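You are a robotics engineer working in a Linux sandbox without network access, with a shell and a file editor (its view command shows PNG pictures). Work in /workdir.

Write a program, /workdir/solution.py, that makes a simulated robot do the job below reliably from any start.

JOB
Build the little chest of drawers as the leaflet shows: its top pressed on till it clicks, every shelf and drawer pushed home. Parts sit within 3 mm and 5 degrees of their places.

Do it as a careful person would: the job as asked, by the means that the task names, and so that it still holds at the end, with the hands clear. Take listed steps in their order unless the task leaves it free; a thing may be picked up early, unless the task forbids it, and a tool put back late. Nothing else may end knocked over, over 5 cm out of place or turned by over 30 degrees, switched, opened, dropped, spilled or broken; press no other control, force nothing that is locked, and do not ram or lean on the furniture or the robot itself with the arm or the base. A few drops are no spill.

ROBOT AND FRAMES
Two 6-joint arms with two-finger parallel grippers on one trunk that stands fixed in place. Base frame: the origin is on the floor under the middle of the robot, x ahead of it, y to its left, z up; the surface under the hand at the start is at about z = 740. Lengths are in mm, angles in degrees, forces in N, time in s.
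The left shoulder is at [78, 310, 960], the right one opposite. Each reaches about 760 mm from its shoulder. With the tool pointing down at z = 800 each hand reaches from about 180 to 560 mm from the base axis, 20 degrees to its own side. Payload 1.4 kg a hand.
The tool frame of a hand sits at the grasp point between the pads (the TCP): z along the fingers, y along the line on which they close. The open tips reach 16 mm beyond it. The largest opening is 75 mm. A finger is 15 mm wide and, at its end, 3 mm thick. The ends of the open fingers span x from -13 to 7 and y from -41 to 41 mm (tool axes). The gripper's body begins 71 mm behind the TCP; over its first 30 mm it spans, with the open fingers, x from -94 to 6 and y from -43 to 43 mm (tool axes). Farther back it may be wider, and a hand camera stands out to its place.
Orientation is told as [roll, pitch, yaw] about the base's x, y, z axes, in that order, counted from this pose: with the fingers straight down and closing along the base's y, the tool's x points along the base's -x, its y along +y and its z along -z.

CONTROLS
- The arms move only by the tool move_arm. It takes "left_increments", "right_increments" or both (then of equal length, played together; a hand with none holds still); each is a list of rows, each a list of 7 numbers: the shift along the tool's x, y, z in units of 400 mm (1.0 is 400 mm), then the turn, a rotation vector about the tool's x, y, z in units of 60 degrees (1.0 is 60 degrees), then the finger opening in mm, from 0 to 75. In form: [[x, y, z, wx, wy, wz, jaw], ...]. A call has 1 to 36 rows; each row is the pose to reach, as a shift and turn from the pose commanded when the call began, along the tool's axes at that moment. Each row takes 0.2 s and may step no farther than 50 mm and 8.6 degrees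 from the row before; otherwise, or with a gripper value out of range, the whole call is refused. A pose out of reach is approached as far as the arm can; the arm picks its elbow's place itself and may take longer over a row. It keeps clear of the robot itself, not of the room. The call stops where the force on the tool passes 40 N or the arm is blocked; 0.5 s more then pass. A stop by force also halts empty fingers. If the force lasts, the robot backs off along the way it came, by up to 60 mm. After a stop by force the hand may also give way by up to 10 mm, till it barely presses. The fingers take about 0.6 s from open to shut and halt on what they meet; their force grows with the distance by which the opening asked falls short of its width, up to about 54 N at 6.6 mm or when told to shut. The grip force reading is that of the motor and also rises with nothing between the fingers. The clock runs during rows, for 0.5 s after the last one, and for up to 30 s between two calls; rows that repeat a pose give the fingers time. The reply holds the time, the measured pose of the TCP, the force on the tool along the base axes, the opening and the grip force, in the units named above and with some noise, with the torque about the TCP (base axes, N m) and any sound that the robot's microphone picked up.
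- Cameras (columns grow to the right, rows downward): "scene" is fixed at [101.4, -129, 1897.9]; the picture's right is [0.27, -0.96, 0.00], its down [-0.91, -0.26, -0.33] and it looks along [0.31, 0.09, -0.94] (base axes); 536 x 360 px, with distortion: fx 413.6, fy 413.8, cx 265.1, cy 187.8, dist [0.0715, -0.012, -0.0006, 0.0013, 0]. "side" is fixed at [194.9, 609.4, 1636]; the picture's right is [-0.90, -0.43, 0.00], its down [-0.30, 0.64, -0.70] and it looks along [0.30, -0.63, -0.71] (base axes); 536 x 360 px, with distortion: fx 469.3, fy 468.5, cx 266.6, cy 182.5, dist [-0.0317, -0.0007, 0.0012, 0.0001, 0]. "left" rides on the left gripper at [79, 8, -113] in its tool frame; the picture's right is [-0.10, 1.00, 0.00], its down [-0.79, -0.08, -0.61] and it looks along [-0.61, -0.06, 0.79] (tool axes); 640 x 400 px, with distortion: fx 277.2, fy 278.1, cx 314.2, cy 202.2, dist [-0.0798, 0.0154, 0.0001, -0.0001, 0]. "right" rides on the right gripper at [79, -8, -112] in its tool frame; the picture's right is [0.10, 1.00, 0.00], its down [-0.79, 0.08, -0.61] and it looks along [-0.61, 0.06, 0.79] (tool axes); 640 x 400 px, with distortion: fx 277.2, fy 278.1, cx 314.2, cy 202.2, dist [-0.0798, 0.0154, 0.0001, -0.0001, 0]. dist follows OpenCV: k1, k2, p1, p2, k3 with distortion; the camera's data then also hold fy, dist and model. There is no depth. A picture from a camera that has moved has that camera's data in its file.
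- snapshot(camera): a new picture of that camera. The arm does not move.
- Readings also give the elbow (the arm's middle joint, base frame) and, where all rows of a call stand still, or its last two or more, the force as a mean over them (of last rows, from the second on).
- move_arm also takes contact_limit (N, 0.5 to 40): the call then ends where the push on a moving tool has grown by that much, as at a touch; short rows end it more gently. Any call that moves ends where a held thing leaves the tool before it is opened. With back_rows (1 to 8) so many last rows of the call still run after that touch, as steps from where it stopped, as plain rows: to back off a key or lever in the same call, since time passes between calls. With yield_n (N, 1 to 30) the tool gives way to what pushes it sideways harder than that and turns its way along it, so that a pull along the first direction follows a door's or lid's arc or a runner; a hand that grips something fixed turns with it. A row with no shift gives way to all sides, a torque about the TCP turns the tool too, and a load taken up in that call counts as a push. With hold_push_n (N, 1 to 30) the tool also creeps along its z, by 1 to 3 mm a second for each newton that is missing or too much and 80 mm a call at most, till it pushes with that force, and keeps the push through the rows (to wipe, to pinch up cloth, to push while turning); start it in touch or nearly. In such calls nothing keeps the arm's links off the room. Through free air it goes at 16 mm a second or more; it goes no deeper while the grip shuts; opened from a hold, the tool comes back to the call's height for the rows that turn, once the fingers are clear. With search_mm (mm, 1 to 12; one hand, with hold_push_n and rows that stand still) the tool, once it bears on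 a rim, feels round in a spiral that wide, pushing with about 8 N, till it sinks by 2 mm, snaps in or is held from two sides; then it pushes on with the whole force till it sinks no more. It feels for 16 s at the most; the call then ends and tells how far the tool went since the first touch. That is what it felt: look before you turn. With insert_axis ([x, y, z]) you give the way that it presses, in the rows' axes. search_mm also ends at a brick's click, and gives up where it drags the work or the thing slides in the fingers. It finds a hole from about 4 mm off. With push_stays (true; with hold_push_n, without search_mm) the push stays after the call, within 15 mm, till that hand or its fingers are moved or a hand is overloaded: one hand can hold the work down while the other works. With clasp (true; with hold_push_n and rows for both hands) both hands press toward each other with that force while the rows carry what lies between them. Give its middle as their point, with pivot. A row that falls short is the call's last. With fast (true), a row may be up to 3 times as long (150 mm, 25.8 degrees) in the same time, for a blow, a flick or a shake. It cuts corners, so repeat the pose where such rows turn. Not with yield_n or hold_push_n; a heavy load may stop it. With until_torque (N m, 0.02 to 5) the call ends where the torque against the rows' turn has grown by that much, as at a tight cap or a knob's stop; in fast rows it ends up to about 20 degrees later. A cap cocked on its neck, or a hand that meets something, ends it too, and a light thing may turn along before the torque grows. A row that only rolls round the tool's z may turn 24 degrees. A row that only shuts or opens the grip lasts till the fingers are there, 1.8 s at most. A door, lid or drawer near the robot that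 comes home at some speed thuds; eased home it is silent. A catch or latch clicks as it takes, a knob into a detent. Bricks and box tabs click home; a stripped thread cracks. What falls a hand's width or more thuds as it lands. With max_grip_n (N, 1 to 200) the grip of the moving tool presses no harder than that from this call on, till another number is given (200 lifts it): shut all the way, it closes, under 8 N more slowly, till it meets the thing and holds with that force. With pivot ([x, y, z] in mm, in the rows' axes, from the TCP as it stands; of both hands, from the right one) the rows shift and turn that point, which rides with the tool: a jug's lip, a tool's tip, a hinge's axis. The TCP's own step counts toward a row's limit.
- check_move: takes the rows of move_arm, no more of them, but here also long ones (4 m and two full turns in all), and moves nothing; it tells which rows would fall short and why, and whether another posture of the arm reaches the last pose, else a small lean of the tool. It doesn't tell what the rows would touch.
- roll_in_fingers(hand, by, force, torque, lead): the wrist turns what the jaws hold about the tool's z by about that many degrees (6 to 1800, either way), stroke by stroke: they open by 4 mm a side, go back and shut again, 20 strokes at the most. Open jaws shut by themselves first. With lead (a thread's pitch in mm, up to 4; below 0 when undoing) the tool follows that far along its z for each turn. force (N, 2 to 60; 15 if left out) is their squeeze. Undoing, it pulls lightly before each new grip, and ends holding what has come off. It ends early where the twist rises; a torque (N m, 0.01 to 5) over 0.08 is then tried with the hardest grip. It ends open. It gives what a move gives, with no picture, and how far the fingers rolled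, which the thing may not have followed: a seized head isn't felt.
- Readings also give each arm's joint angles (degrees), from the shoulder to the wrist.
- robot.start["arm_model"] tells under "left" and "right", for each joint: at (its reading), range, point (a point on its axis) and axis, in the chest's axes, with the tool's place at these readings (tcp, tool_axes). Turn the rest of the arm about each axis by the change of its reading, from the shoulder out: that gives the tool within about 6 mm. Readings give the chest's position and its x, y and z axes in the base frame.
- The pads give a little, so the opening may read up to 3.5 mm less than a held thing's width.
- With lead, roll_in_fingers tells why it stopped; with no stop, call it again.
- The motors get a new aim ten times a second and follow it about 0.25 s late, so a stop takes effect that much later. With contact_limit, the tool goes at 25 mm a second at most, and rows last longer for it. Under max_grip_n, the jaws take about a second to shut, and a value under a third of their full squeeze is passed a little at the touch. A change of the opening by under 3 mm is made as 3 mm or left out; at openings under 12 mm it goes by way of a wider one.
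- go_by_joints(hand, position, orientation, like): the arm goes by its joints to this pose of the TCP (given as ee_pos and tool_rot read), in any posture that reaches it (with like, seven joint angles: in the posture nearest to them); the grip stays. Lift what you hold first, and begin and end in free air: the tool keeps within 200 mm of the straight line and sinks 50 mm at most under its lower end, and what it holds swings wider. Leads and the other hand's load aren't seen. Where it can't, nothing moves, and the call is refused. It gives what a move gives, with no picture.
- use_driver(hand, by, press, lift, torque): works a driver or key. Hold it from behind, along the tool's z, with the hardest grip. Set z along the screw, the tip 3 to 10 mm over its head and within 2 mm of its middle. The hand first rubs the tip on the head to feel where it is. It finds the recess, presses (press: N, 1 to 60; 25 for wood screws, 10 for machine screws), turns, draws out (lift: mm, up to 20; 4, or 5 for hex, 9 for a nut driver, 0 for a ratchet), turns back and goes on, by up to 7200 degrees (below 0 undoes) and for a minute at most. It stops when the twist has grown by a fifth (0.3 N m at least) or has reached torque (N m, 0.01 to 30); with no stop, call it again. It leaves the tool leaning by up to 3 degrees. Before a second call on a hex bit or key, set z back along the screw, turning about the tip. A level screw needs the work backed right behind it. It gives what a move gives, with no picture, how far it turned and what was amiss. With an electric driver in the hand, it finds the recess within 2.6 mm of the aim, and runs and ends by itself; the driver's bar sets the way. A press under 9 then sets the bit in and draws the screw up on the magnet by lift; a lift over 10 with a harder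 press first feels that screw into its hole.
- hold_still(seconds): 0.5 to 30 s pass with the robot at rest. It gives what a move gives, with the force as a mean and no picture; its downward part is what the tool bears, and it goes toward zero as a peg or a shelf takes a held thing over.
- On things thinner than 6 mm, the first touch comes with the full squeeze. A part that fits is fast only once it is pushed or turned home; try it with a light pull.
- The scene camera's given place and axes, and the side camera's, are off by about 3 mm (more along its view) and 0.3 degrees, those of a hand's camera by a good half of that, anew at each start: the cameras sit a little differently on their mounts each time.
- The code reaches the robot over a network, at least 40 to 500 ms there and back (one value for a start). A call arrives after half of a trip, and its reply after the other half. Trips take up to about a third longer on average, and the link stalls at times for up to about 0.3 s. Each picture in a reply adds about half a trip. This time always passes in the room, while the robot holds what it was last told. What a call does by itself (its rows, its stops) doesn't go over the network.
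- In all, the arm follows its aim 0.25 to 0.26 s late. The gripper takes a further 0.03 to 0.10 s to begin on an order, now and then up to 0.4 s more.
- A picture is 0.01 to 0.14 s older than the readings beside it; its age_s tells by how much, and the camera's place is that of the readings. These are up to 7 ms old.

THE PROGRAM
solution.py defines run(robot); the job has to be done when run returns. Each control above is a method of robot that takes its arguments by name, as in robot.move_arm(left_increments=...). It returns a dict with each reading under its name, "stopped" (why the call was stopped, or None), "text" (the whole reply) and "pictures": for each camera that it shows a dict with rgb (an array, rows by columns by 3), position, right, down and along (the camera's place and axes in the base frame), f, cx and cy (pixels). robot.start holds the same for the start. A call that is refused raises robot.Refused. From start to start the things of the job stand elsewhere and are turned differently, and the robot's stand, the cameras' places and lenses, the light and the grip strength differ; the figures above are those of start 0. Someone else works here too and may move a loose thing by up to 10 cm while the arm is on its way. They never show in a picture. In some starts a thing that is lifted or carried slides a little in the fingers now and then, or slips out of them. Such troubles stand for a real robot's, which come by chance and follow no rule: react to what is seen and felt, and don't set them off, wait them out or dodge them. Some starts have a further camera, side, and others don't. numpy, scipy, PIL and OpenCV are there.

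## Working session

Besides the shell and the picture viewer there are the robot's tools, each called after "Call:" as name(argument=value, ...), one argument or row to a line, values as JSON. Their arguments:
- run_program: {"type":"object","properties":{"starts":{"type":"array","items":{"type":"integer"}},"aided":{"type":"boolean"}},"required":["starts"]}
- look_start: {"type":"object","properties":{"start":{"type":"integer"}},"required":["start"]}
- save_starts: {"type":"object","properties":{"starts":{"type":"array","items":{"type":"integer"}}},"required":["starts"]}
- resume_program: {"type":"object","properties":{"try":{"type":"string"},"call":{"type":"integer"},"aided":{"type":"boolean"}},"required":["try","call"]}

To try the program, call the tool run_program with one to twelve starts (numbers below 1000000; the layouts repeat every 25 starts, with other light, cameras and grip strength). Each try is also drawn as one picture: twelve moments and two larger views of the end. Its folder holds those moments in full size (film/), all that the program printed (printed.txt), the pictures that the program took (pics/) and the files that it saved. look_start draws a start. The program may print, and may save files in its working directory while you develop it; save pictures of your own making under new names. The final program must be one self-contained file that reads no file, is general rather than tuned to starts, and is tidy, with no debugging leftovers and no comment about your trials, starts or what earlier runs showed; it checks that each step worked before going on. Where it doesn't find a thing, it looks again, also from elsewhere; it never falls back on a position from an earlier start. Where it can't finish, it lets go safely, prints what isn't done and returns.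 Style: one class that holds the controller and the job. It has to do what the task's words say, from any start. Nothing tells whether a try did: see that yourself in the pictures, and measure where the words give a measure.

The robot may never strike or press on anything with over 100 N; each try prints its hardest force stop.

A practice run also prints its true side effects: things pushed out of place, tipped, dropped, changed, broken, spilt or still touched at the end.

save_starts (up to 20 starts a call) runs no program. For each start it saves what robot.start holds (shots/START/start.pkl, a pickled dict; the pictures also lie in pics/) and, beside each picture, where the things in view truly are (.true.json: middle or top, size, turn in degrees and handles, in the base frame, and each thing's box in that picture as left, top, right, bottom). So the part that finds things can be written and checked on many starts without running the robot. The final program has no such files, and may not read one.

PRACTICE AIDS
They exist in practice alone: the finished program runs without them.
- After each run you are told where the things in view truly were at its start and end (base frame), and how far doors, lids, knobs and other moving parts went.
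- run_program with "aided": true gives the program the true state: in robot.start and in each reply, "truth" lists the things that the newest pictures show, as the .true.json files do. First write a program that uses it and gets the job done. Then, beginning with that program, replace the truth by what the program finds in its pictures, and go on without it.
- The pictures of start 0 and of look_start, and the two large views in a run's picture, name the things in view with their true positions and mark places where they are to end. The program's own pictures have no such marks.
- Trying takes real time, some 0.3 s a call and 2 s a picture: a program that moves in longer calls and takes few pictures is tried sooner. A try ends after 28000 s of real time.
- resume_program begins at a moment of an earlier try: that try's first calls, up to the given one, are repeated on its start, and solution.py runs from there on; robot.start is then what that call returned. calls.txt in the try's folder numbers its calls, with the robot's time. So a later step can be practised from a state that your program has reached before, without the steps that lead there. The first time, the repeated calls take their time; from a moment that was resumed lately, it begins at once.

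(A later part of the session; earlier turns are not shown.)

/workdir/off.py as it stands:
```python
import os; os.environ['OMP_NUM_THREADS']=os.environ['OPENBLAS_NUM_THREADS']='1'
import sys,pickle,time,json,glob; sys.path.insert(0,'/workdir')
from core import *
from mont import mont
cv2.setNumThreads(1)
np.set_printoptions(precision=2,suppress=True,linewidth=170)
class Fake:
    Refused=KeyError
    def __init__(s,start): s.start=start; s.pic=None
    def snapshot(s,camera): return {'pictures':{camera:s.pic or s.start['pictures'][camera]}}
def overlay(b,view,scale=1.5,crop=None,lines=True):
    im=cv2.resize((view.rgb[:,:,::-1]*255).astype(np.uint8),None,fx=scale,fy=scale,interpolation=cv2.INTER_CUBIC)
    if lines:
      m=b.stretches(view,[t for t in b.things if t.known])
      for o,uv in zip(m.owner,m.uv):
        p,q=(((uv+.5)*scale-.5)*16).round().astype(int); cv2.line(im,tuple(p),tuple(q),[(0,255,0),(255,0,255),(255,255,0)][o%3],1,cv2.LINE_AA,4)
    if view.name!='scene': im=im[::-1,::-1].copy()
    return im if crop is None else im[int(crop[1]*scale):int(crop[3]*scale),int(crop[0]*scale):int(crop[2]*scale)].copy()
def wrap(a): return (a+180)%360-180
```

```bash
cd /workdir && ./build.sh; cp final_057.py solution.py; cat view.py | head -40; sed -n 60,167p s/b_pictures.py; for s in 046_start2265 051_start2280 052_start2288 051_start2274 051_start2283 062_start2330; do echo $s; grep "HUNT" runs/$s/log.txt | cut -c1-90 | head -6; done
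```

```text
from off import *
from PIL import Image
def states(run):
    f=open(glob.glob(f'runs/{run}*')[0]+'/states.pkl','rb'); R=[]
    while True:
        try: R.append(pickle.load(f))
        except EOFError: return R
def load(run,call,when='after',R=None):
    d=glob.glob(f'runs/{run}*')[0]; R=R or states(run); k=[i for i,s in enumerate(R) if s['call']==call][-1]; s=R[k]
    b=ChestBuilder.__new__(ChestBuilder); b.__dict__.update(pickle.loads(s[when]))
    for t in b.things: t.shape=SHAPES[t.kind]
    fs=[x for x in sorted(glob.glob(f"{d}/pics/*_{s['cam']}.json"),key=lambda x:int(os.path.basename(x).split('_')[0])) if '/000_' not in x]
    same=lambda m:np.allclose(m['position'],s['meta']['position'],atol=1e-3) and np.allclose(m['along'],s['meta']['along'],atol=1e-5) and abs(m.get('age_s',0)-s['meta'].get('age_s',0))<1e-6
    f=[min((x for x in fs if same(json.load(open(x)))),key=lambda x:abs(int(os.path.basename(x).split('_')[0])-1.15*call))[:-4]+'png']
    pic=dict(s['meta'],rgb=np.array(Image.open(f[0]).convert('RGB')))
    b.robot=Fake(None); b.robot.pic=pic
    return b,make_view(s['cam'],pic),s
if __name__=='__main__':
    # view.py run cols scale call[b|a|n] ...   (b before, a after, n no lines; 'all' draws lost things too)
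    run,cols,scale=sys.argv[1],int(sys.argv[2]),float(sys.argv[3]); R=states(run); ims=[]; crop=None; L=[]
    for c in sys.argv[4:]:
        if ',' in c: crop=[int(x) for x in c.split(',')]; continue
        m=c[-1] if c[-1] in 'abn' else 'a'; b,v,s=load(run,int(c.rstrip('abn')),'before' if m=='b' else 'after',R)
        ims.append(overlay(b,v,scale,crop,m!='n')); L.append(c)
    mont(ims,'tmp/a.png',cols,labels=L)
    rows = np.arange(len(best))
    before, height, after = (contrast[rows, best + k] for k in range(3))
    fine = np.clip(.25 * (before - after) / np.minimum(before - 2 * height + after, -1e-6), -.5, .5)
    return offsets[best] + fine, peaks[rows, best] ** 2 / (height ** 2 + .05 ** 2)


def best_shift(contrast, effect, spread, blur, random):
    """Cross-entropy search for the shift whose effect lays most stretches on edges."""
    score = contrast / (contrast + .1)
    score = gaussian_filter1d(score, 2 * blur, axis=1) - gaussian_filter1d(score, 8 * blur + 4, axis=1)
    middle, rows = score.shape[1] // 2, np.arange(len(score))
    mean, covariance = np.zeros(effect.shape[1]), np.eye(effect.shape[1]) * spread ** 2
    for count in (1500, 500, 400, 300, 300, 200):
        shifts = mean + random.standard_normal((count, len(mean))) @ root(covariance).T
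        shifts[0] = mean
        index = np.clip((2 * shifts @ effect.T + middle + .5).astype(int), 0, 2 * middle)
        elite = shifts[np.argsort(.1 * (shifts ** 2).sum(1) - score[rows, index].sum(1))[:25]]
        mean, covariance = elite.mean(0), 1.2 * np.atleast_2d(np.cov(elite.T)) + .03 * covariance
    return mean


def colour_match(rgb, colour):
    """From -1 to 1: how well pixels show the named colour."""
    red, green, blue = np.moveaxis(rgb + .015, -1, 0)
    warm, yellow = (red - green) / (red + green), (green - blue) / (green + blue)
    margin = {"blue": -(warm + yellow) / 2 - .07, "yellow": np.minimum(yellow - .24, .3 - warm), "red": warm - .29,
              "brown": np.minimum(warm - .06, np.minimum(.33 - warm, .3 - yellow)),
              "wood": np.minimum((green - .42) / 2, np.minimum(.16 - warm, .26 - yellow))}[colour]
    return np.clip(margin / .05, -1, 1)


def outline_evidence(view, ends, size):
    """Above zero where the picture has edges all along an outline that is size pixels wide, else below."""
    shifts = np.array(list(product(np.linspace(-size / 12, size / 12, 5), repeat=2)))
    contrast = edge_profiles(view, (ends + shifts[:, None, None]).reshape(-1, 2, 2), 1).max(1).reshape(len(shifts), -1)
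    score = np.average(contrast / (contrast + .05), 1, np.linalg.norm(ends[:, 1] - ends[:, 0], axis=1)).max()
    return np.clip((score - np.clip(.76 - .009 * size, .5, .7)) / .1, -1, 1) * np.clip(size / 15, .5, 2)


def face_template(kind, yaw, step):
    """Edge directions and area of a part's upper face, as seen from above."""
    shape, height = SHAPES[kind], FACE_HEIGHT[kind]
    turn = at(yaw=yaw)
    half = (np.abs(apply(turn, shape.corners)).max(0)[:2] / step + 2).astype(int)
    template = np.zeros((*(2 * half + 1), 3), np.float32)
    for a, b in apply(turn, shape.edges[(np.abs(shape.edges[..., 2] - height) < .1).all(1)]):
        spots = np.linspace(a, b, int(np.linalg.norm(b - a) / step) + 2)[:, :2]
        across = 2 * np.arctan2(b[0] - a[0], a[1] - b[1])
        np.add.at(template, tuple((spots / step + half).round().astype(int).T), (np.cos(across), np.sin(across), 0))
    template /= np.linalg.norm(template, axis=2).sum()
    grid = np.stack(np.meshgrid(*[np.arange(-h, h + 1) * step for h in half], [0], indexing="ij"), -1)[:, :, 0]
    corners = shape.corners[shape.corners[:, 2] == height]
    beyond = (np.abs(apply(inv(turn), grid)) - corners.max(0))[..., :2].max(-1)
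    template[..., 2] = (beyond < 0) / (beyond < 0).sum() * .5
    return template, half


def edge_tensor(channels):
    """The doubled angle of the gradient at each pixel, as a vector that is near unit length on a clear edge."""
    smooth = cv2.GaussianBlur(channels, None, .8)
    first, second = np.gradient(smooth, axis=(0, 1)) / (cv2.blur(smooth[..., 0], (9, 9))[..., None] + .15)
    tensor = np.dstack([(first * first - second * second).sum(2), 2 * (first * second).sum(2)])
    return tensor / (np.linalg.norm(tensor, axis=2, keepdims=True) + .06 ** 2)


SIGHT_LINES = np.array([at(yaw=137.5 * k, pitch=np.arcsin((k + .5) / 200 - 1) / DEG)[:3, 0] for k in range(400)])


@cache
def aspects(kind):
    """What shows of a part along each sight line: 80 stretches of edge, 40 points of its faces, and their area."""
    shape, centre = SHAPES[kind], middle(kind)
    counts = (np.linalg.norm(shape.edges[:, 1] - shape.edges[:, 0], axis=1) / 3).astype(int) + 1
    spots = np.vstack([np.linspace(a, b, 2 * count + 1)[1::2] for (a, b), count in zip(shape.edges, counts)])
    ways = np.repeat((shape.edges[:, 1] - shape.edges[:, 0]) / counts[:, None], counts, 0)
    screen, found = lattice((-120, 120, -120, 120), 5), []
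    for line in SIGHT_LINES:
        eye = centre + 400 * line
        rays = screen @ np.linalg.svd(line[None])[2][1:] - 400 * line
        depth = first_hit(shape, eye, rays, 0)
        seen, hit = np.flatnonzero(first_hit(shape, eye, spots - eye, -.03) > .999), np.flatnonzero(depth < np.inf)
        edge, face = (index[np.linspace(0, len(index) - 1, count).astype(int)]
                      for index, count in ((seen, 80), (hit, 40)))
        found.append((np.vstack([spots[edge], eye + depth[face, None] * rays[face]]) - centre,
                      ways[edge] * len(seen) / 80, 25 * len(hit)))
    return [np.array(column, np.float32) for column in zip(*found)]


def evidence(kind, frames, view, blur):
    """How well the unexplained edges and colours of a view bear out each of these poses of a part's middle."""
    tensor = cv2.GaussianBlur(view.clues[..., :2], None, blur) * max(blur / 1.3, 1)
    tensor /= np.maximum(np.linalg.norm(tensor, axis=2, keepdims=True), 1)
    local = (inv(view.camera) @ frames).astype(np.float32)
    turns, places = local[:, :3, :3].transpose(0, 2, 1), local[:, None, :3, 3]
    line = ((places @ local[:, :3, :3])[:, 0] @ SIGHT_LINES.T).argmin(1)
    points, ways, areas = (column[line] for column in aspects(kind))
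    points = points @ turns + places
    uv = pixels(view, points)
    values = sample(np.dstack([tensor, view.clues[..., 2:]]), uv)
    shown = in_picture(view, points) & (points[..., 2] < values[..., 3] + 5)
    values *= (shown * np.minimum(points[..., 2] / 80, 1) ** 3)[..., None]  # what is very near must not outweigh all
    right, down = np.moveaxis(pixels(view, points[:, :80] + ways @ turns) - uv[:, :80], -1, 0)
    length = np.hypot(right, down) + 1e-6
    edges = (values[:, :80, 0] * (right ** 2 - down ** 2) - 2 * values[:, :80, 1] * right * down) / length
    areas = areas * (view.focal[0] / np.maximum(np.linalg.norm(places[:, 0], axis=1), 130)) ** 2
    return (edges - .3 * length * (values[:, :80, 3] > 0)).sum(1) + values[:, 80:, 2].mean(1) * areas / 30


046_start2265
[54] HUNT top 4 [542.3, -18.6, 770.3] 88.02 up [-0.0, 0.0, 10.0] 7s
[54] HUNT top 4 [541.9, -19.0, 770.7] 87.80 up [0.0, -0.0, 10.0] 6s
[54] HUNT top 4 [542.5, -19.0, 769.9] 87.89 up [0.0, 0.1, 10.0] 6s
[184] HUNT left 4 [728.2, 92.2, 805.0] -23.20 up [-10.0, -0.0, 0.2] 8s
[184] HUNT left 4 [728.2, 92.5, 805.2] -26.44 up [-10.0, -0.1, 0.2] 8s
[184] HUNT left 4 [636.9, -4.4, 798.2] -72.35 up [-1.8, 7.9, 5.8] 7s
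051_start2280
[54] HUNT top 4 [538.5, 84.1, 771.6] 89.60 up [-0.0, -0.0, 10.0] 6s
[54] HUNT top 4 [538.5, 84.4, 772.0] 89.18 up [-0.1, 0.0, 10.0] 6s
[54] HUNT top 4 [538.8, 84.1, 771.6] 89.22 up [-0.0, -0.0, 10.0] 5s
[106] HUNT right 4 [561.6, 161.1, 831.3] -6.13 up [0.1, 0.1, 10.0] 8s
[106] HUNT right 4 [560.8, 160.8, 831.2] -6.28 up [-0.0, 0.0, 10.0] 7s
[106] HUNT right 4 [561.2, 160.9, 832.0] -6.05 up [0.1, 0.1, 10.0] 7s
052_start2288
[55] HUNT top 4 [503.3, -32.3, 778.7] -91.48 up [-0.0, -0.9, 10.0] 7s
[55] HUNT top 4 [503.1, -32.5, 778.6] -91.70 up [-0.0, -1.0, 10.0] 6s
[55] HUNT top 4 [503.4, -32.1, 778.4] -91.68 up [-0.0, -1.0, 10.0] 6s
[81] HUNT top 4 [362.8, 36.4, 786.5] 90.51 up [0.0, -0.1, 10.0] 5s
[81] HUNT top 4 [363.0, 36.4, 785.8] 90.30 up [-0.1, -0.1, 10.0] 5s
[81] HUNT top 4 [363.0, 36.8, 786.0] 90.46 up [0.0, -0.1, 10.0] 5s
051_start2274
[58] HUNT top 5 [565.0, -1.0, 770.8] -89.37 up [0.0, 0.0, 10.0] 8s
[58] HUNT top 5 [565.1, -1.1, 770.9] -89.56 up [0.1, 0.0, 10.0] 7s
[58] HUNT top 5 [565.0, -1.1, 771.0] -89.33 up [0.0, 0.0, 10.0] 7s
[81] HUNT top 4 [543.9, -5.9, 770.6] 89.73 up [0.1, 0.0, 10.0] 6s
[81] HUNT top 4 [544.1, -5.7, 770.9] 89.51 up [-0.0, -0.0, 10.0] 6s
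[81] HUNT top 4 [544.3, -6.2, 770.4] 89.56 up [-0.0, 0.0, 10.0] 6s
051_start2283
[179] HUNT back 6 [348.1, -216.2, 752.4] -78.03 up [-10.0, 0.5, -0.1] 11s
[179] HUNT back 6 [515.0, -70.4, 943.5] 3.62 up [1.6, 0.1, -9.9] 11s
[179] HUNT back 6 [506.9, -70.4, 942.2] 2.25 up [2.5, -0.0, -9.7] 11s
[194] HUNT back 6 [590.4, -76.1, 997.5] 2.21 up [-0.4, 2.4, 9.7] 11s
[194] HUNT back 6 [504.6, -94.8, 943.0] 22.91 up [2.0, -0.7, 9.8] 10s
[194] HUNT back 6 [629.4, -90.8, 967.4] 170.58 up [-3.5, -9.4, 0.3] 10s
062_start2330
[114] HUNT divid 3 [642.2, -67.5, 797.8] -104.78 up [2.6, -7.4, -6.2] 9s
[114] HUNT divid 3 [622.8, -128.8, 802.8] -99.15 up [1.8, -7.4, -6.5] 8s
[114] HUNT divid 3 [620.3, -124.7, 804.6] -59.72 up [-4.0, 7.3, 5.5] 8s
[140] HUNT divid 3 [638.0, -53.4, 796.7] 84.66 up [-1.1, 7.7, -6.3] 7s
[140] HUNT divid 3 [630.4, -52.5, 802.1] 123.32 up [4.0, 7.7, -4.9] 7s
[140] HUNT divid 3 [638.4, -53.4, 796.4] 84.58 up [-1.1, 7.7, -6.3] 7s
```

```bash
cd /workdir && python view.py 062_start2325 2 1 113 118 121 124 140 160 && cp tmp/a.png tmp/b.png; python view.py 062_start2331 2 1 217 230 233 249; cp tmp/a.png tmp/c.png; python view.py 062_start2330 2 1 $(grep " look " runs/062_start2330/log.txt | awk -F'[][]' '$2>107 && $2<135{print $2}' | head -6 | tr '\n' ' ')
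```

```text
(no output)
```

View /workdir/tmp/b.png

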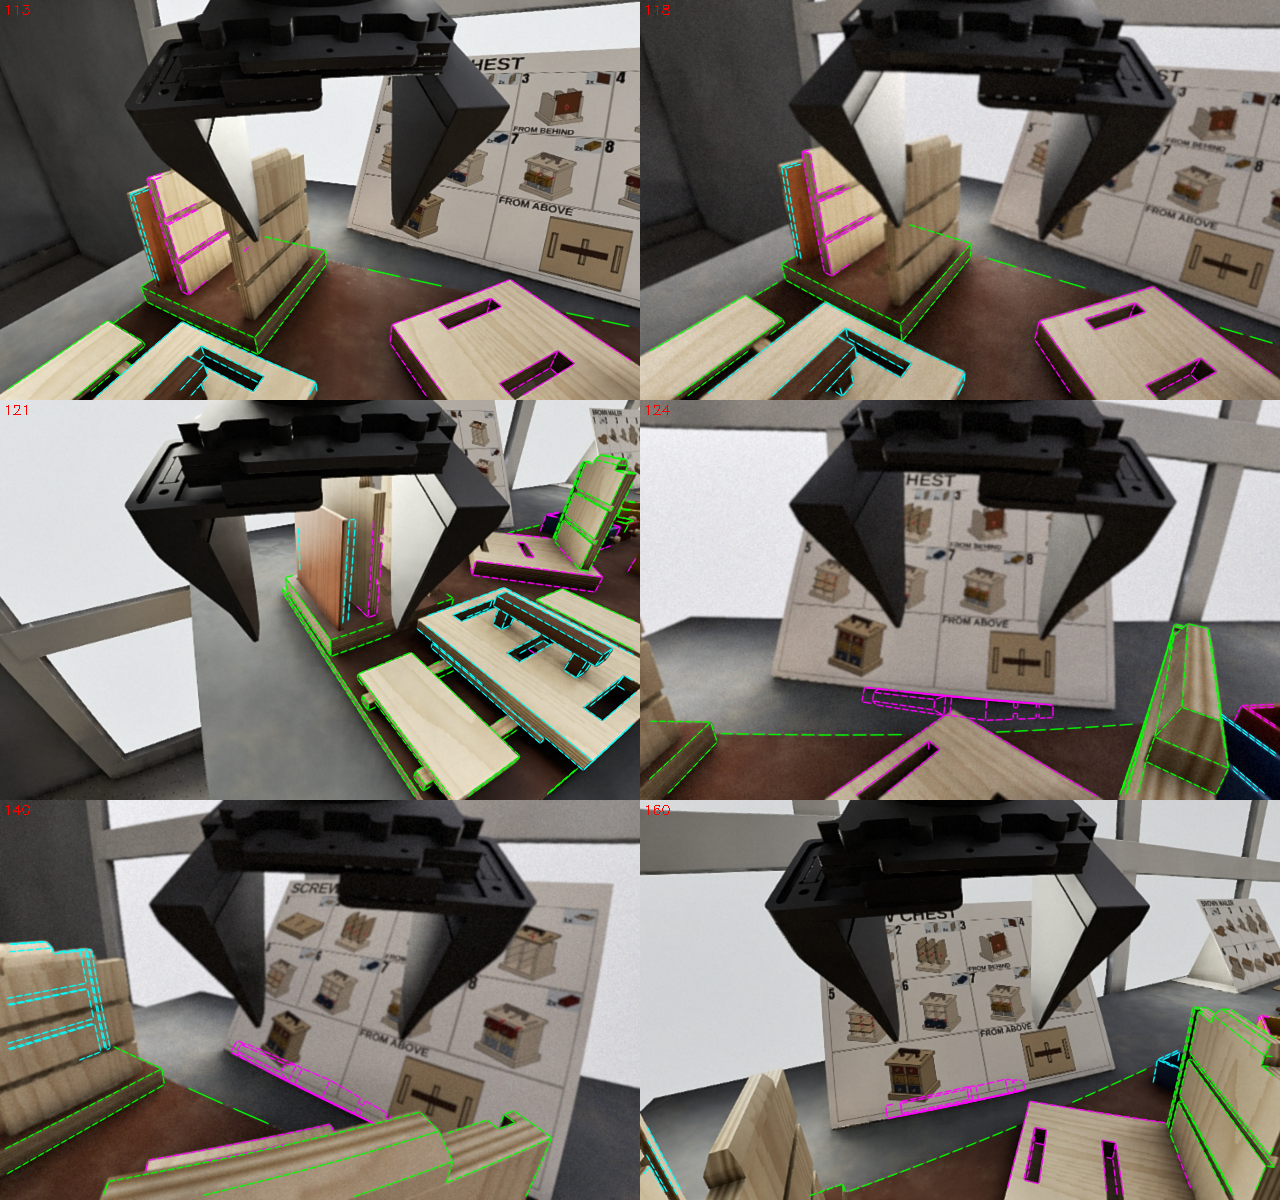

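View /workdir/tmp/c.png

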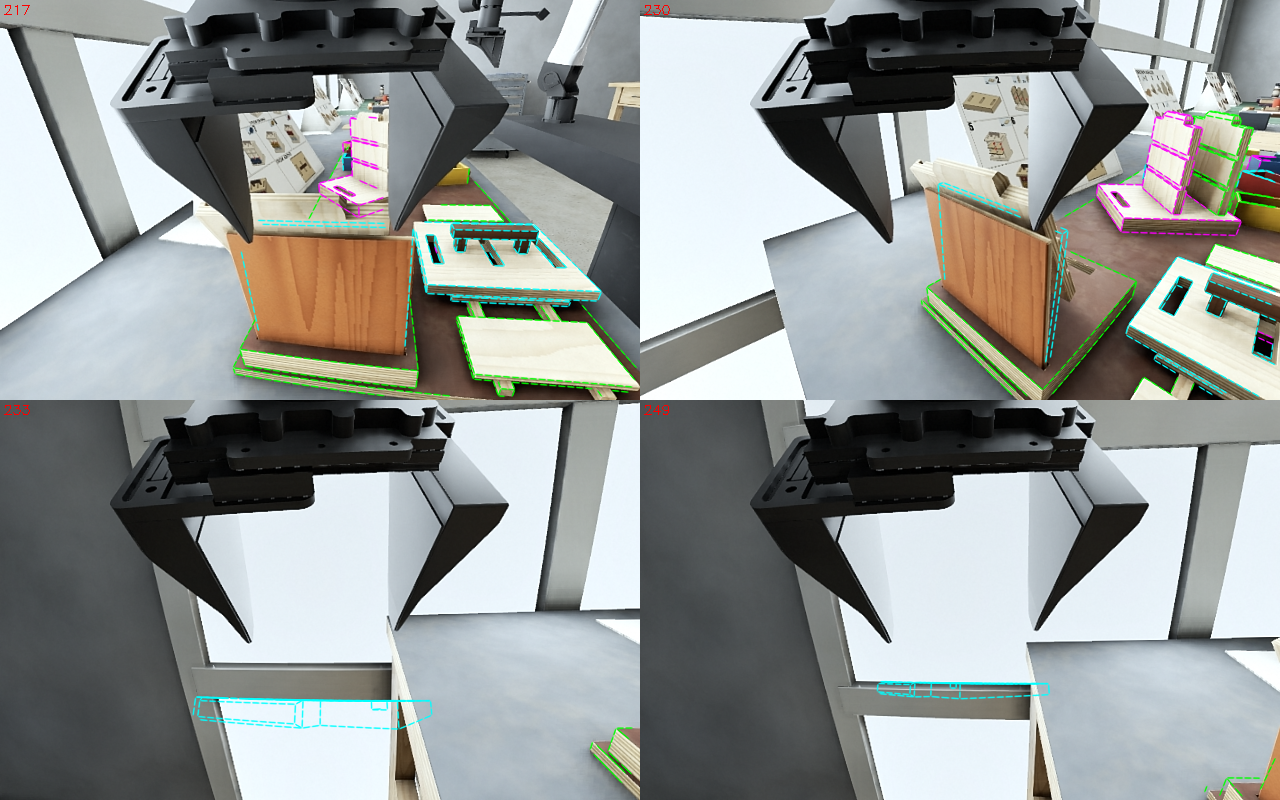

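View /workdir/tmp/a.png

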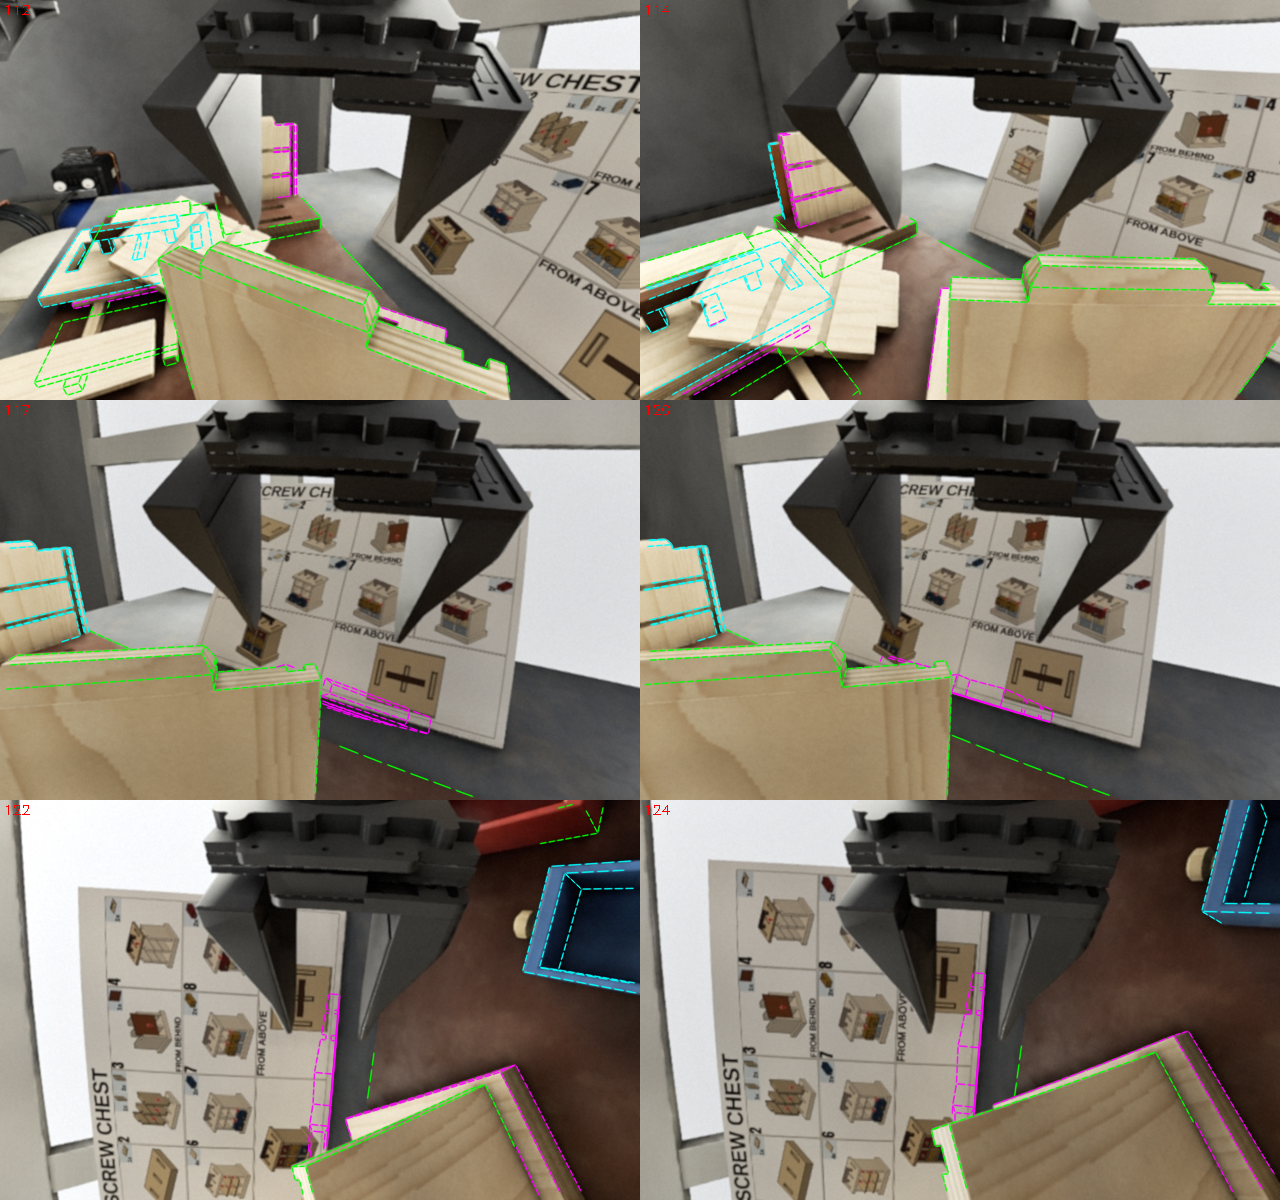

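```bash
cd /workdir && md5sum solution.py final_057.py && ls s/ && wc -l s/*.py solution.py && ls runs | tail -12 && nproc
```

```text
aebfdb36eda0016c1fbfe93b3847068f  solution.py
aebfdb36eda0016c1fbfe93b3847068f  final_057.py
a_geometry.py
b_pictures.py
c_arms.py
d_seeing.py
e_paths.py
f_hands.py
g_job.py
h_run.py
   465 s/a_geometry.py
   167 s/b_pictures.py
   292 s/c_arms.py
   544 s/d_seeing.py
   166 s/e_paths.py
   484 s/f_hands.py
   200 s/g_job.py
     4 s/h_run.py
  2320 solution.py
  4642 total
062_start2324
062_start2325
062_start2326
062_start2327
062_start2328
062_start2329
062_start2330
062_start2331
062_start2332
062_start2333
062_start2334
062_start2335
2
```

```bash
cd /workdir && cat build.sh ed.py && grep -n "def \|^class " solution.py | head -200
```

```text
#!/bin/bash
# build.sh [dev files...]: core.py = the program; solution.py = core + dev files
cd /workdir; cat s/[a-z]_*.py > core.py; cat core.py "$@" > solution.py
rm -rf tmp/tickets; mkdir -p tmp/tickets; chmod 777 tmp/tickets
def sub(f,*pairs):
    p='/workdir/'+f; t=open(p).read()
    for a,b in zip(pairs[::2],pairs[1::2]):
        assert t.count(a)==1,(f,t.count(a),a); t=t.replace(a,b)
    open(p,'w').write(t)
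def method(f,name,new):
    """replace a whole method (or add when name starts with + : before that method)"""
    import re
    p='/workdir/'+f; t=open(p).read(); add=name[0]=='+'; name=name.lstrip('+')
    m=re.search(r'(    @staticmethod\n)?    def '+name+r'\(.*?(?=\n    def |\n    @|\n    # ---|\n\n\ndef |\Z)',t,re.S); assert m,name
    t=t[:m.start()]+(new.strip('\n')+'\n' if new.strip() else '')+('\n'+t[m.start():] if add else t[m.end()+(0 if new.strip() else 1):])
    open(p,'w').write(t)
24:def pose(turn=np.eye(3), place=(0, 0, 0)):
30:def at(x=0, y=0, z=0, yaw=0, pitch=0, roll=0):
34:def tool_at(x, y, z, yaw=0, lean=0, roll=0):
39:def about(point, x=0, y=0, z=0, **angles):
44:def inv(frame):
48:def apply(frame, points):
52:def twisted(twist):
56:def rotvec(turn):
60:def skew(v):
64:def adjoint(frame):
69:def unit(v):
73:def heading(frame):
77:def apart(a, b):
82:def between(a, b, share):
87:def eased(count):
93:def jostled(frames, shift, turn, random):
102:def root(covariance):
109:def box(x0, x1, y0, y1, z0, z1):
113:def make_shape(pieces, plain=()):
131:def outside(shape, points):
138:def outer_edges(shape, lines):
164:def first_hit(shape, origin, rays, grow):
192:def mortised(half_x, z0, z1):
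198:def panel(left, right):
211:def peg(x0, x1, radius, z):
258:def grips(opening, width, tools, worth=1, slant=np.eye(4)):
310:def entry(way, standoff, tips, goal, within, fits, sway, stops, wiggle=None):
322:def back_stop(x, y, z, roll):
326:def upright_stop(x, z, pitch):
330:def shelf_stop(x, y, yaw):
334:def drawer_entry(before, at_edge, after, pitch):
371:def pusher(kind, seat):
391:def finger_frames(gap):
395:def skin(shape, spacing):
405:def lattice(sides, spacing):
419:def middle(kind):
423:def holder(thing):
427:def seen_before(thing):
431:def backed_off(kind, tools, way):
438:def hand_points(gap):
442:def hands_apart(tool, opening, grip):
450:def all_grips(kind, slants=(0,)):
466:def camera_pose(picture):
471:def make_view(name, picture):
481:def pixels(view, points):
491:def in_picture(view, points):
497:def from_above(camera, points, steepness=.3):
502:def sample(image, uv):
506:def edge_profiles(view, ends, reach):
517:def nearest_peaks(contrast, reach):
529:def best_shift(contrast, effect, spread, blur, random):
544:def colour_match(rgb, colour):
554:def outline_evidence(view, ends, size):
562:def face_template(kind, yaw, step):
580:def edge_tensor(channels):
592:def aspects(kind):
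611:def evidence(kind, frames, view, blur):
647:def forward(arm, joints):
658:def inverse(arm, goals, seed, rounds=12):
675:def load_middle(arm):
679:def gravity_torques(arm, joints):
689:def bend(arm, joints, force, point):
695:def base_error(arm):
700:def joint_errors(arm, joints):
705:def body_gap(arm, joints):
716:def read_pose(reply, hand):
721:class ChestBuilder:
724:    def __init__(self, robot):
742:    def make_arm(self, hand):
761:    def tool(self, arm, joints=None):
766:    def solve(self, arm, goals):
775:    def reach_margin(self, arm, goals):
783:    def sense(self, arm, reading, rough_joints):
796:    def take(self, arm, reply):
801:    def send(self, arm, commands):
834:    def lose(self, arm):
846:    def get_in_step(self, arm):
861:    def follow(self, arm, path, tremor=None, push=None):
883:    def work_with(self, arm, point, way=np.zeros(3)):
890:    def joint_path(self, arm, tools):
896:    def move(self, arm, *goals, step=35):
905:    def settle(self, arm, goal, within, tries):
919:    def set_jaw(self, arm, jaw, rows=4):
925:    def add_state(self, spread):
931:    def add_thing(self, kind, colour="wood"):
938:    def place(self, node):
944:    def sensitivity(self, node):
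958:    def camera(self, name):
967:    def shift(self, change):
973:    def belief(self):
977:    def restore(self, belief):
986:    def loosen(self, thing, shift, turn, axes=np.eye(4)):
991:    def let_move(self, thing, shift, turn):
999:    def put(self, thing, parent, local, shift, turn):
1004:    def doubt(self, frame, effect):
1011:    def tracked(self):
1014:    def solids(self, view, without=None):
1025:    def unhidden(self, eye, points, solids):
1032:    def stretches(self, view, group):
1062:    def update(self, view, group):
1099:    def fit(self, view, group, enough=.35, tries=2):
1115:    def snapshot(self, name):
1122:    def family(self, thing):
1125:    def look(self, arm):
1154:    def colours(self, view, thing, points):
1162:    def agreement(self, thing):
1167:    def check_board(self, view):
1176:    def check(self, view, thing):
1209:    def find_opening(self, view, drawer):
1223:    def find_knob(self, view, drawer):
1241:    def candidates(self, view, kind, colour, centre, span, level, yaws, step=2.):
1265:    def guesses(self, view, thing):
1286:    def search(self, view, thing):
1313:    def handle_agrees(self, view, thing):
1324:    def overlaps(self, thing, frame):
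1333:    def search_all(self, view):
1339:    def with_clues(self, view, thing):
1360:    def climb(self, kind, views, frames, vary):
1371:    def slid_pose(self, thing, view):
1376:        def possible(frames):
1383:        def vary(frames, size):
1391:    def fallen_pose(self, thing, views, centre):
1405:        def vary(frames, size):
1426:    def fit_board(self, view, guesses, spread):
1450:    def find_board(self):
1469:    def other(self, arm):
1472:    def moving_points(self, arm, jaw=None):
1479:    def room(self, world, ignore=(), give=0, most=40):
1494:    def clearance(self, points, tools, ignore=(), give=0):
1500:    def wrist_gap(self, arm, joints):
1504:    def arm_balls(self, arm, joints):
1515:    def arm_gap(self, arm, joints):
1520:    def raised(self, arm, tool, rise):
1526:    def freedom(self, arm, joints, points):
1532:    def road_map(self, arm, goal, points):
1549:    def road_costs(self, arm, nodes, points):
1565:    def route(self, arm, goal, points):
1571:        def is_free(joints, margin):
1594:    def travel(self, arm, goal, jaw=None):
1609:    def park(self, arm):
1614:    def survey(self):
1635:    def merit(self, arm, tools, points, room, ignore=(), give=0):
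1643:    def choose(self, merits):
1648:    def watch(self, arm, frame, yaws, leans=(42, 32, 22), distances=(290, 350)):
1659:    def look_down_on(self, arm, thing):
1664:    def shows_at(self, thing, frame):
1673:    def scan(self):
1682:    def hunt(self, thing):
1704:    def locate(self, thing):
1721:    def face(self, thing, yaw):
1732:    def grip_merits(self, arm, thing, choices, frame, targets=()):
1747:    def confirm(self, arm, thing):
1756:    def check_grip(thing, before, leeway=(10, 7)):
1760:    def square(self, arm):
1767:    def grasp(self, arm, thing, grip):
1789:    def carry(self, arm, *frames, **manner):
1793:    def lift(self, arm, thing, grip):
1801:    def release(self, arm, parent=None, opening=None):
1808:    def set_down(self, arm, frame):
1821:    def free_stages(self, thing):
1830:    def resting_places(self, arm):
1845:    def lay_aside(self, arm, least=0):
1855:    def grip_options(self, thing, choices):
1869:    def pick_up(self, thing):
1882:    def spare_grips(self, giver):
1891:    def meeting(self, giver, choices):
1909:    def hand_over(self, giver):
1933:    def free_hands(self, thing):
1939:    def serves(self, arm, choices, targets):
1947:    def obtain(self, thing, targets):
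1972:    def chest(self):
1977:    def offset(self, thing, seat, point=(0, 0, 0)):
1981:    def look_both(self, arm, thing):
1991:    def feed(self, arm, seat, stops, sway=(0, 0, 0, 0), force=(0, 0, 0), grip=None):
2010:    def align(self, arm, seat, tip, within):
2018:    def try_entry(self, arm, seat, plan, scatter):
2026:    def feed_on(self, arm, seat, plan):
2036:    def withdraw(self, arm, seat, plan):
2044:    def insert(self, arm, seat, plan, watched, yaws):
2061:    def verify(self, arm, thing, seat, tolerance):
2078:    def press(self, arm, force):
2088:    def touched_depth(self, arm, thing, seat):
2093:    def push_home(self, thing, seat):
2120:    def stash_top(self):
2133:    def choose_site(self):
2144:    def place_plinth(self):
2164:    def stand_upright(self, upright, seat):
2176:    def fit_back(self, back, seat):
2187:    def fit_top(self):
2204:    def clicked(self):
2208:    def slide_in(self, thing, seat):
2226:    def inspect(self, seats):
2240:    def steps(self):
2258:    def recover(self):
2268:    def take_stock(self):
2280:    def attempt(self, name, step, *arguments):
2294:    def let_go(self, arm, patient):
2306:    def build(self):
2319:def run(robot):
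```

```bash
cd /workdir && cat s/[a-z]_*.py > core.py && sed -n '455,650p' core.py
```

```text
    for (axis, width, opening, past, points), (angle, short) in product(PINCHES[kind], manners):
        turned, slant = {"x": at(yaw=90), "y": at(), "z": at(roll=90)}[axis], about((0, 0, 7), roll=angle)
        opening = min(opening + abs(angle) / 5, 75)
        swept = apply(slant, np.vstack([hand_points(opening) - (0, 0, way) for way in (0, 15)]))
        tools = [at(*point) @ turned @ tool_at(0, 0, 0, yaw, lean) @ at(z=max(past - short, 1) - 16)
                 for point in points for yaw in (0, 180) for lean in range(-180, 180, 15)]
        roomy = [tool for tool in tools if outside(SHAPES[kind], apply(tool, swept)).min() > 1.5]
        found += grips(opening, width, roomy, .4, slant)
    return found


# ---------------------------------------------------------------- pictures

def camera_pose(picture):
    u, _, vt = np.linalg.svd(np.c_[picture["right"], picture["down"], picture["along"]])
    return pose(u @ vt, picture["position"])


def make_view(name, picture):
    rgb = np.asarray(picture["rgb"], np.float32) / 255
    grey = rgb.mean(2)
    return SimpleNamespace(
        name=name, rgb=rgb, size=np.array(rgb.shape[1::-1]), given=camera_pose(picture),
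        channels=np.dstack([grey, .7 * (rgb[..., 0] - rgb[..., 2]), 1.5 * (rgb[..., 1] - grey)]),
        focal=np.array([picture["f"], picture.get("fy", picture["f"])]),
        centre=np.array([picture["cx"], picture["cy"]]), dist=np.array(picture.get("dist", np.zeros(5)), float))


def pixels(view, points):
    """Pixel positions of points in the camera's frame."""
    flat = points[..., :2] / np.maximum(points[..., 2:], 1)
    x, y = flat[..., :1], flat[..., 1:]
    r2 = np.minimum(x * x + y * y, 3)
    k1, k2, p1, p2, k3 = view.dist
    skewed = np.concatenate([2 * p1 * x * y + p2 * (r2 + 2 * x * x), p1 * (r2 + 2 * y * y) + 2 * p2 * x * y], -1)
    return (flat * (1 + r2 * (k1 + r2 * (k2 + r2 * k3))) + skewed) * view.focal + view.centre


def in_picture(view, points):
    uv = pixels(view, points)
    ahead = (points[..., 2] > 20) & (np.linalg.norm(points[..., :2], axis=-1) < 1.7 * points[..., 2])
    return ahead & (uv > 3).all(-1) & (uv < view.size - 4).all(-1)


def from_above(camera, points, steepness=.3):
    """Whether the view of these points is steep enough to make out what lies there."""
    return unit(camera[:3, 3] - points)[..., 2] > steepness


def sample(image, uv):
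    return cv2.remap(image, uv.astype(np.float32), None, cv2.INTER_LINEAR, borderMode=cv2.BORDER_REPLICATE)


def edge_profiles(view, ends, reach):
    """Contrast across stretches of edge, in half pixels up to reach on either side of them."""
    normal = unit(ends[:, 1] - ends[:, 0]) @ [[0, 1], [-1, 0]]
    offsets = np.arange(-2 * reach - 4, 2 * reach + 5) / 2
    spots = ends[:, :1] + np.linspace(0, 1, 5)[:, None] * (ends[:, 1:] - ends[:, :1])
    grid = spots[:, :, None] + offsets[:, None] * normal[:, None, None]
    values = sample(view.channels, grid.reshape(len(ends), -1, 2)).reshape(len(ends), 5, -1, 3).mean(1)
    slope = np.linalg.norm(gaussian_filter1d(values, 1.4, axis=1, order=1), axis=2) * 2
    return (slope / (gaussian_filter1d(values[..., 0], 12, axis=1) + .15))[:, 4:-4]


def nearest_peaks(contrast, reach):
    """Offset and trust of the best edge near the middle of each profile."""
    inner = contrast[:, 1:-1]
    offsets = np.arange(inner.shape[1]) / 2 - reach + .5
    peaks = np.where((inner > contrast[:, :-2]) & (inner >= contrast[:, 2:]), inner, 0)
    best = (peaks * np.exp(-.5 * (offsets / (.6 * reach)) ** 2)).argmax(1)
    rows = np.arange(len(best))
    before, height, after = (contrast[rows, best + k] for k in range(3))
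    fine = np.clip(.25 * (before - after) / np.minimum(before - 2 * height + after, -1e-6), -.5, .5)
    return offsets[best] + fine, peaks[rows, best] ** 2 / (height ** 2 + .05 ** 2)


def best_shift(contrast, effect, spread, blur, random):
    """Cross-entropy search for the shift whose effect lays most stretches on edges."""
    score = contrast / (contrast + .1)
    score = gaussian_filter1d(score, 2 * blur, axis=1) - gaussian_filter1d(score, 8 * blur + 4, axis=1)
    middle, rows = score.shape[1] // 2, np.arange(len(score))
    mean, covariance = np.zeros(effect.shape[1]), np.eye(effect.shape[1]) * spread ** 2
    for count in (1500, 500, 400, 300, 300, 200):
        shifts = mean + random.standard_normal((count, len(mean))) @ root(covariance).T
        shifts[0] = mean
        index = np.clip((2 * shifts @ effect.T + middle + .5).astype(int), 0, 2 * middle)
        elite = shifts[np.argsort(.1 * (shifts ** 2).sum(1) - score[rows, index].sum(1))[:25]]
        mean, covariance = elite.mean(0), 1.2 * np.atleast_2d(np.cov(elite.T)) + .03 * covariance
    return mean


def colour_match(rgb, colour):
    """From -1 to 1: how well pixels show the named colour."""
    red, green, blue = np.moveaxis(rgb + .015, -1, 0)
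    warm, yellow = (red - green) / (red + green), (green - blue) / (green + blue)
    margin = {"blue": -(warm + yellow) / 2 - .07, "yellow": np.minimum(yellow - .24, .3 - warm), "red": warm - .29,
              "brown": np.minimum(warm - .06, np.minimum(.33 - warm, .3 - yellow)),
              "wood": np.minimum((green - .42) / 2, np.minimum(.16 - warm, .26 - yellow))}[colour]
    return np.clip(margin / .05, -1, 1)


def outline_evidence(view, ends, size):
    """Above zero where the picture has edges all along an outline that is size pixels wide, else below."""
    shifts = np.array(list(product(np.linspace(-size / 12, size / 12, 5), repeat=2)))
    contrast = edge_profiles(view, (ends + shifts[:, None, None]).reshape(-1, 2, 2), 1).max(1).reshape(len(shifts), -1)
    score = np.average(contrast / (contrast + .05), 1, np.linalg.norm(ends[:, 1] - ends[:, 0], axis=1)).max()
    return np.clip((score - np.clip(.76 - .009 * size, .5, .7)) / .1, -1, 1) * np.clip(size / 15, .5, 2)


def face_template(kind, yaw, step):
    """Edge directions and area of a part's upper face, as seen from above."""
    shape, height = SHAPES[kind], FACE_HEIGHT[kind]
    turn = at(yaw=yaw)
    half = (np.abs(apply(turn, shape.corners)).max(0)[:2] / step + 2).astype(int)
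    template = np.zeros((*(2 * half + 1), 3), np.float32)
    for a, b in apply(turn, shape.edges[(np.abs(shape.edges[..., 2] - height) < .1).all(1)]):
        spots = np.linspace(a, b, int(np.linalg.norm(b - a) / step) + 2)[:, :2]
        across = 2 * np.arctan2(b[0] - a[0], a[1] - b[1])
        np.add.at(template, tuple((spots / step + half).round().astype(int).T), (np.cos(across), np.sin(across), 0))
    template /= np.linalg.norm(template, axis=2).sum()
    grid = np.stack(np.meshgrid(*[np.arange(-h, h + 1) * step for h in half], [0], indexing="ij"), -1)[:, :, 0]
    corners = shape.corners[shape.corners[:, 2] == height]
    beyond = (np.abs(apply(inv(turn), grid)) - corners.max(0))[..., :2].max(-1)
    template[..., 2] = (beyond < 0) / (beyond < 0).sum() * .5
    return template, half


def edge_tensor(channels):
    """The doubled angle of the gradient at each pixel, as a vector that is near unit length on a clear edge."""
    smooth = cv2.GaussianBlur(channels, None, .8)
    first, second = np.gradient(smooth, axis=(0, 1)) / (cv2.blur(smooth[..., 0], (9, 9))[..., None] + .15)
    tensor = np.dstack([(first * first - second * second).sum(2), 2 * (first * second).sum(2)])
    return tensor / (np.linalg.norm(tensor, axis=2, keepdims=True) + .06 ** 2)


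SIGHT_LINES = np.array([at(yaw=137.5 * k, pitch=np.arcsin((k + .5) / 200 - 1) / DEG)[:3, 0] for k in range(400)])


@cache
def aspects(kind):
    """What shows of a part along each sight line: 80 stretches of edge, 40 points of its faces, and their area."""
    shape, centre = SHAPES[kind], middle(kind)
    counts = (np.linalg.norm(shape.edges[:, 1] - shape.edges[:, 0], axis=1) / 3).astype(int) + 1
    spots = np.vstack([np.linspace(a, b, 2 * count + 1)[1::2] for (a, b), count in zip(shape.edges, counts)])
    ways = np.repeat((shape.edges[:, 1] - shape.edges[:, 0]) / counts[:, None], counts, 0)
    screen, found = lattice((-120, 120, -120, 120), 5), []
    for line in SIGHT_LINES:
        eye = centre + 400 * line
        rays = screen @ np.linalg.svd(line[None])[2][1:] - 400 * line
        depth = first_hit(shape, eye, rays, 0)
        seen, hit = np.flatnonzero(first_hit(shape, eye, spots - eye, -.03) > .999), np.flatnonzero(depth < np.inf)
        edge, face = (index[np.linspace(0, len(index) - 1, count).astype(int)]
                      for index, count in ((seen, 80), (hit, 40)))
        found.append((np.vstack([spots[edge], eye + depth[face, None] * rays[face]]) - centre,
                      ways[edge] * len(seen) / 80, 25 * len(hit)))
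    return [np.array(column, np.float32) for column in zip(*found)]


def evidence(kind, frames, view, blur):
    """How well the unexplained edges and colours of a view bear out each of these poses of a part's middle."""
    tensor = cv2.GaussianBlur(view.clues[..., :2], None, blur) * max(blur / 1.3, 1)
    tensor /= np.maximum(np.linalg.norm(tensor, axis=2, keepdims=True), 1)
    local = (inv(view.camera) @ frames).astype(np.float32)
    turns, places = local[:, :3, :3].transpose(0, 2, 1), local[:, None, :3, 3]
    line = ((places @ local[:, :3, :3])[:, 0] @ SIGHT_LINES.T).argmin(1)
    points, ways, areas = (column[line] for column in aspects(kind))
    points = points @ turns + places
    uv = pixels(view, points)
    values = sample(np.dstack([tensor, view.clues[..., 2:]]), uv)
    shown = in_picture(view, points) & (points[..., 2] < values[..., 3] + 5)
    values *= (shown * np.minimum(points[..., 2] / 80, 1) ** 3)[..., None]  # what is very near must not outweigh all
    right, down = np.moveaxis(pixels(view, points[:, :80] + ways @ turns) - uv[:, :80], -1, 0)
    length = np.hypot(right, down) + 1e-6
    edges = (values[:, :80, 0] * (right ** 2 - down ** 2) - 2 * values[:, :80, 1] * right * down) / length
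    areas = areas * (view.focal[0] / np.maximum(np.linalg.norm(places[:, 0], axis=1), 130)) ** 2
    return (edges - .3 * length * (values[:, :80, 3] > 0)).sum(1) + values[:, 80:, 2].mean(1) * areas / 30


# ---------------------------------------------------------------- kinematics

JOINTS = [0, 1, 3, 4, 5, 6]  # the readings that belong to real joints
BASE, OFFSET, SAG, LASH, SLACK, MOUNT = (slice(a, b) for a, b in
                                         ((0, 5), (5, 11), (11, 17), (17, 23), (23, 29), (29, 35)))
SLACK_SPREAD = np.array([.12, .08, .08, .1, .1, .1]) * DEG
ERROR_SPREAD = np.r_[7, 7, 4, DEG, DEG,  # the shoulder's place and tilt
                     np.array([1, 1.5, 1.5, 2, 2, 2]) * DEG,  # the joints' zeros
                     np.array([0, .05, .1, .4, .8, 0]) * DEG,  # their sag per N m
                     np.array([.2, .04, .04, .04, .1, .1]) * DEG,  # their backlash
                     SLACK_SPREAD, 1.8, 1.8, 1.8, np.full(3, .2 * DEG)]  # the rest, and the camera's mount
STIFFNESS = np.array([80, 80, 80, 10, 10, 10]) * 1000.  # N mm per radian
FRICTION = np.array([.28, .8, .75, .6, .5, .38]) * DEG  # how far each joint trails its command
TREMORS = FRICTION * list(product([1], *[(1, -1)] * 5))  # swings that free all joints


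def forward(arm, joints):
    """Tool pose, and a point and the direction of each joint's axis. Takes stacks of joint angles too."""
```

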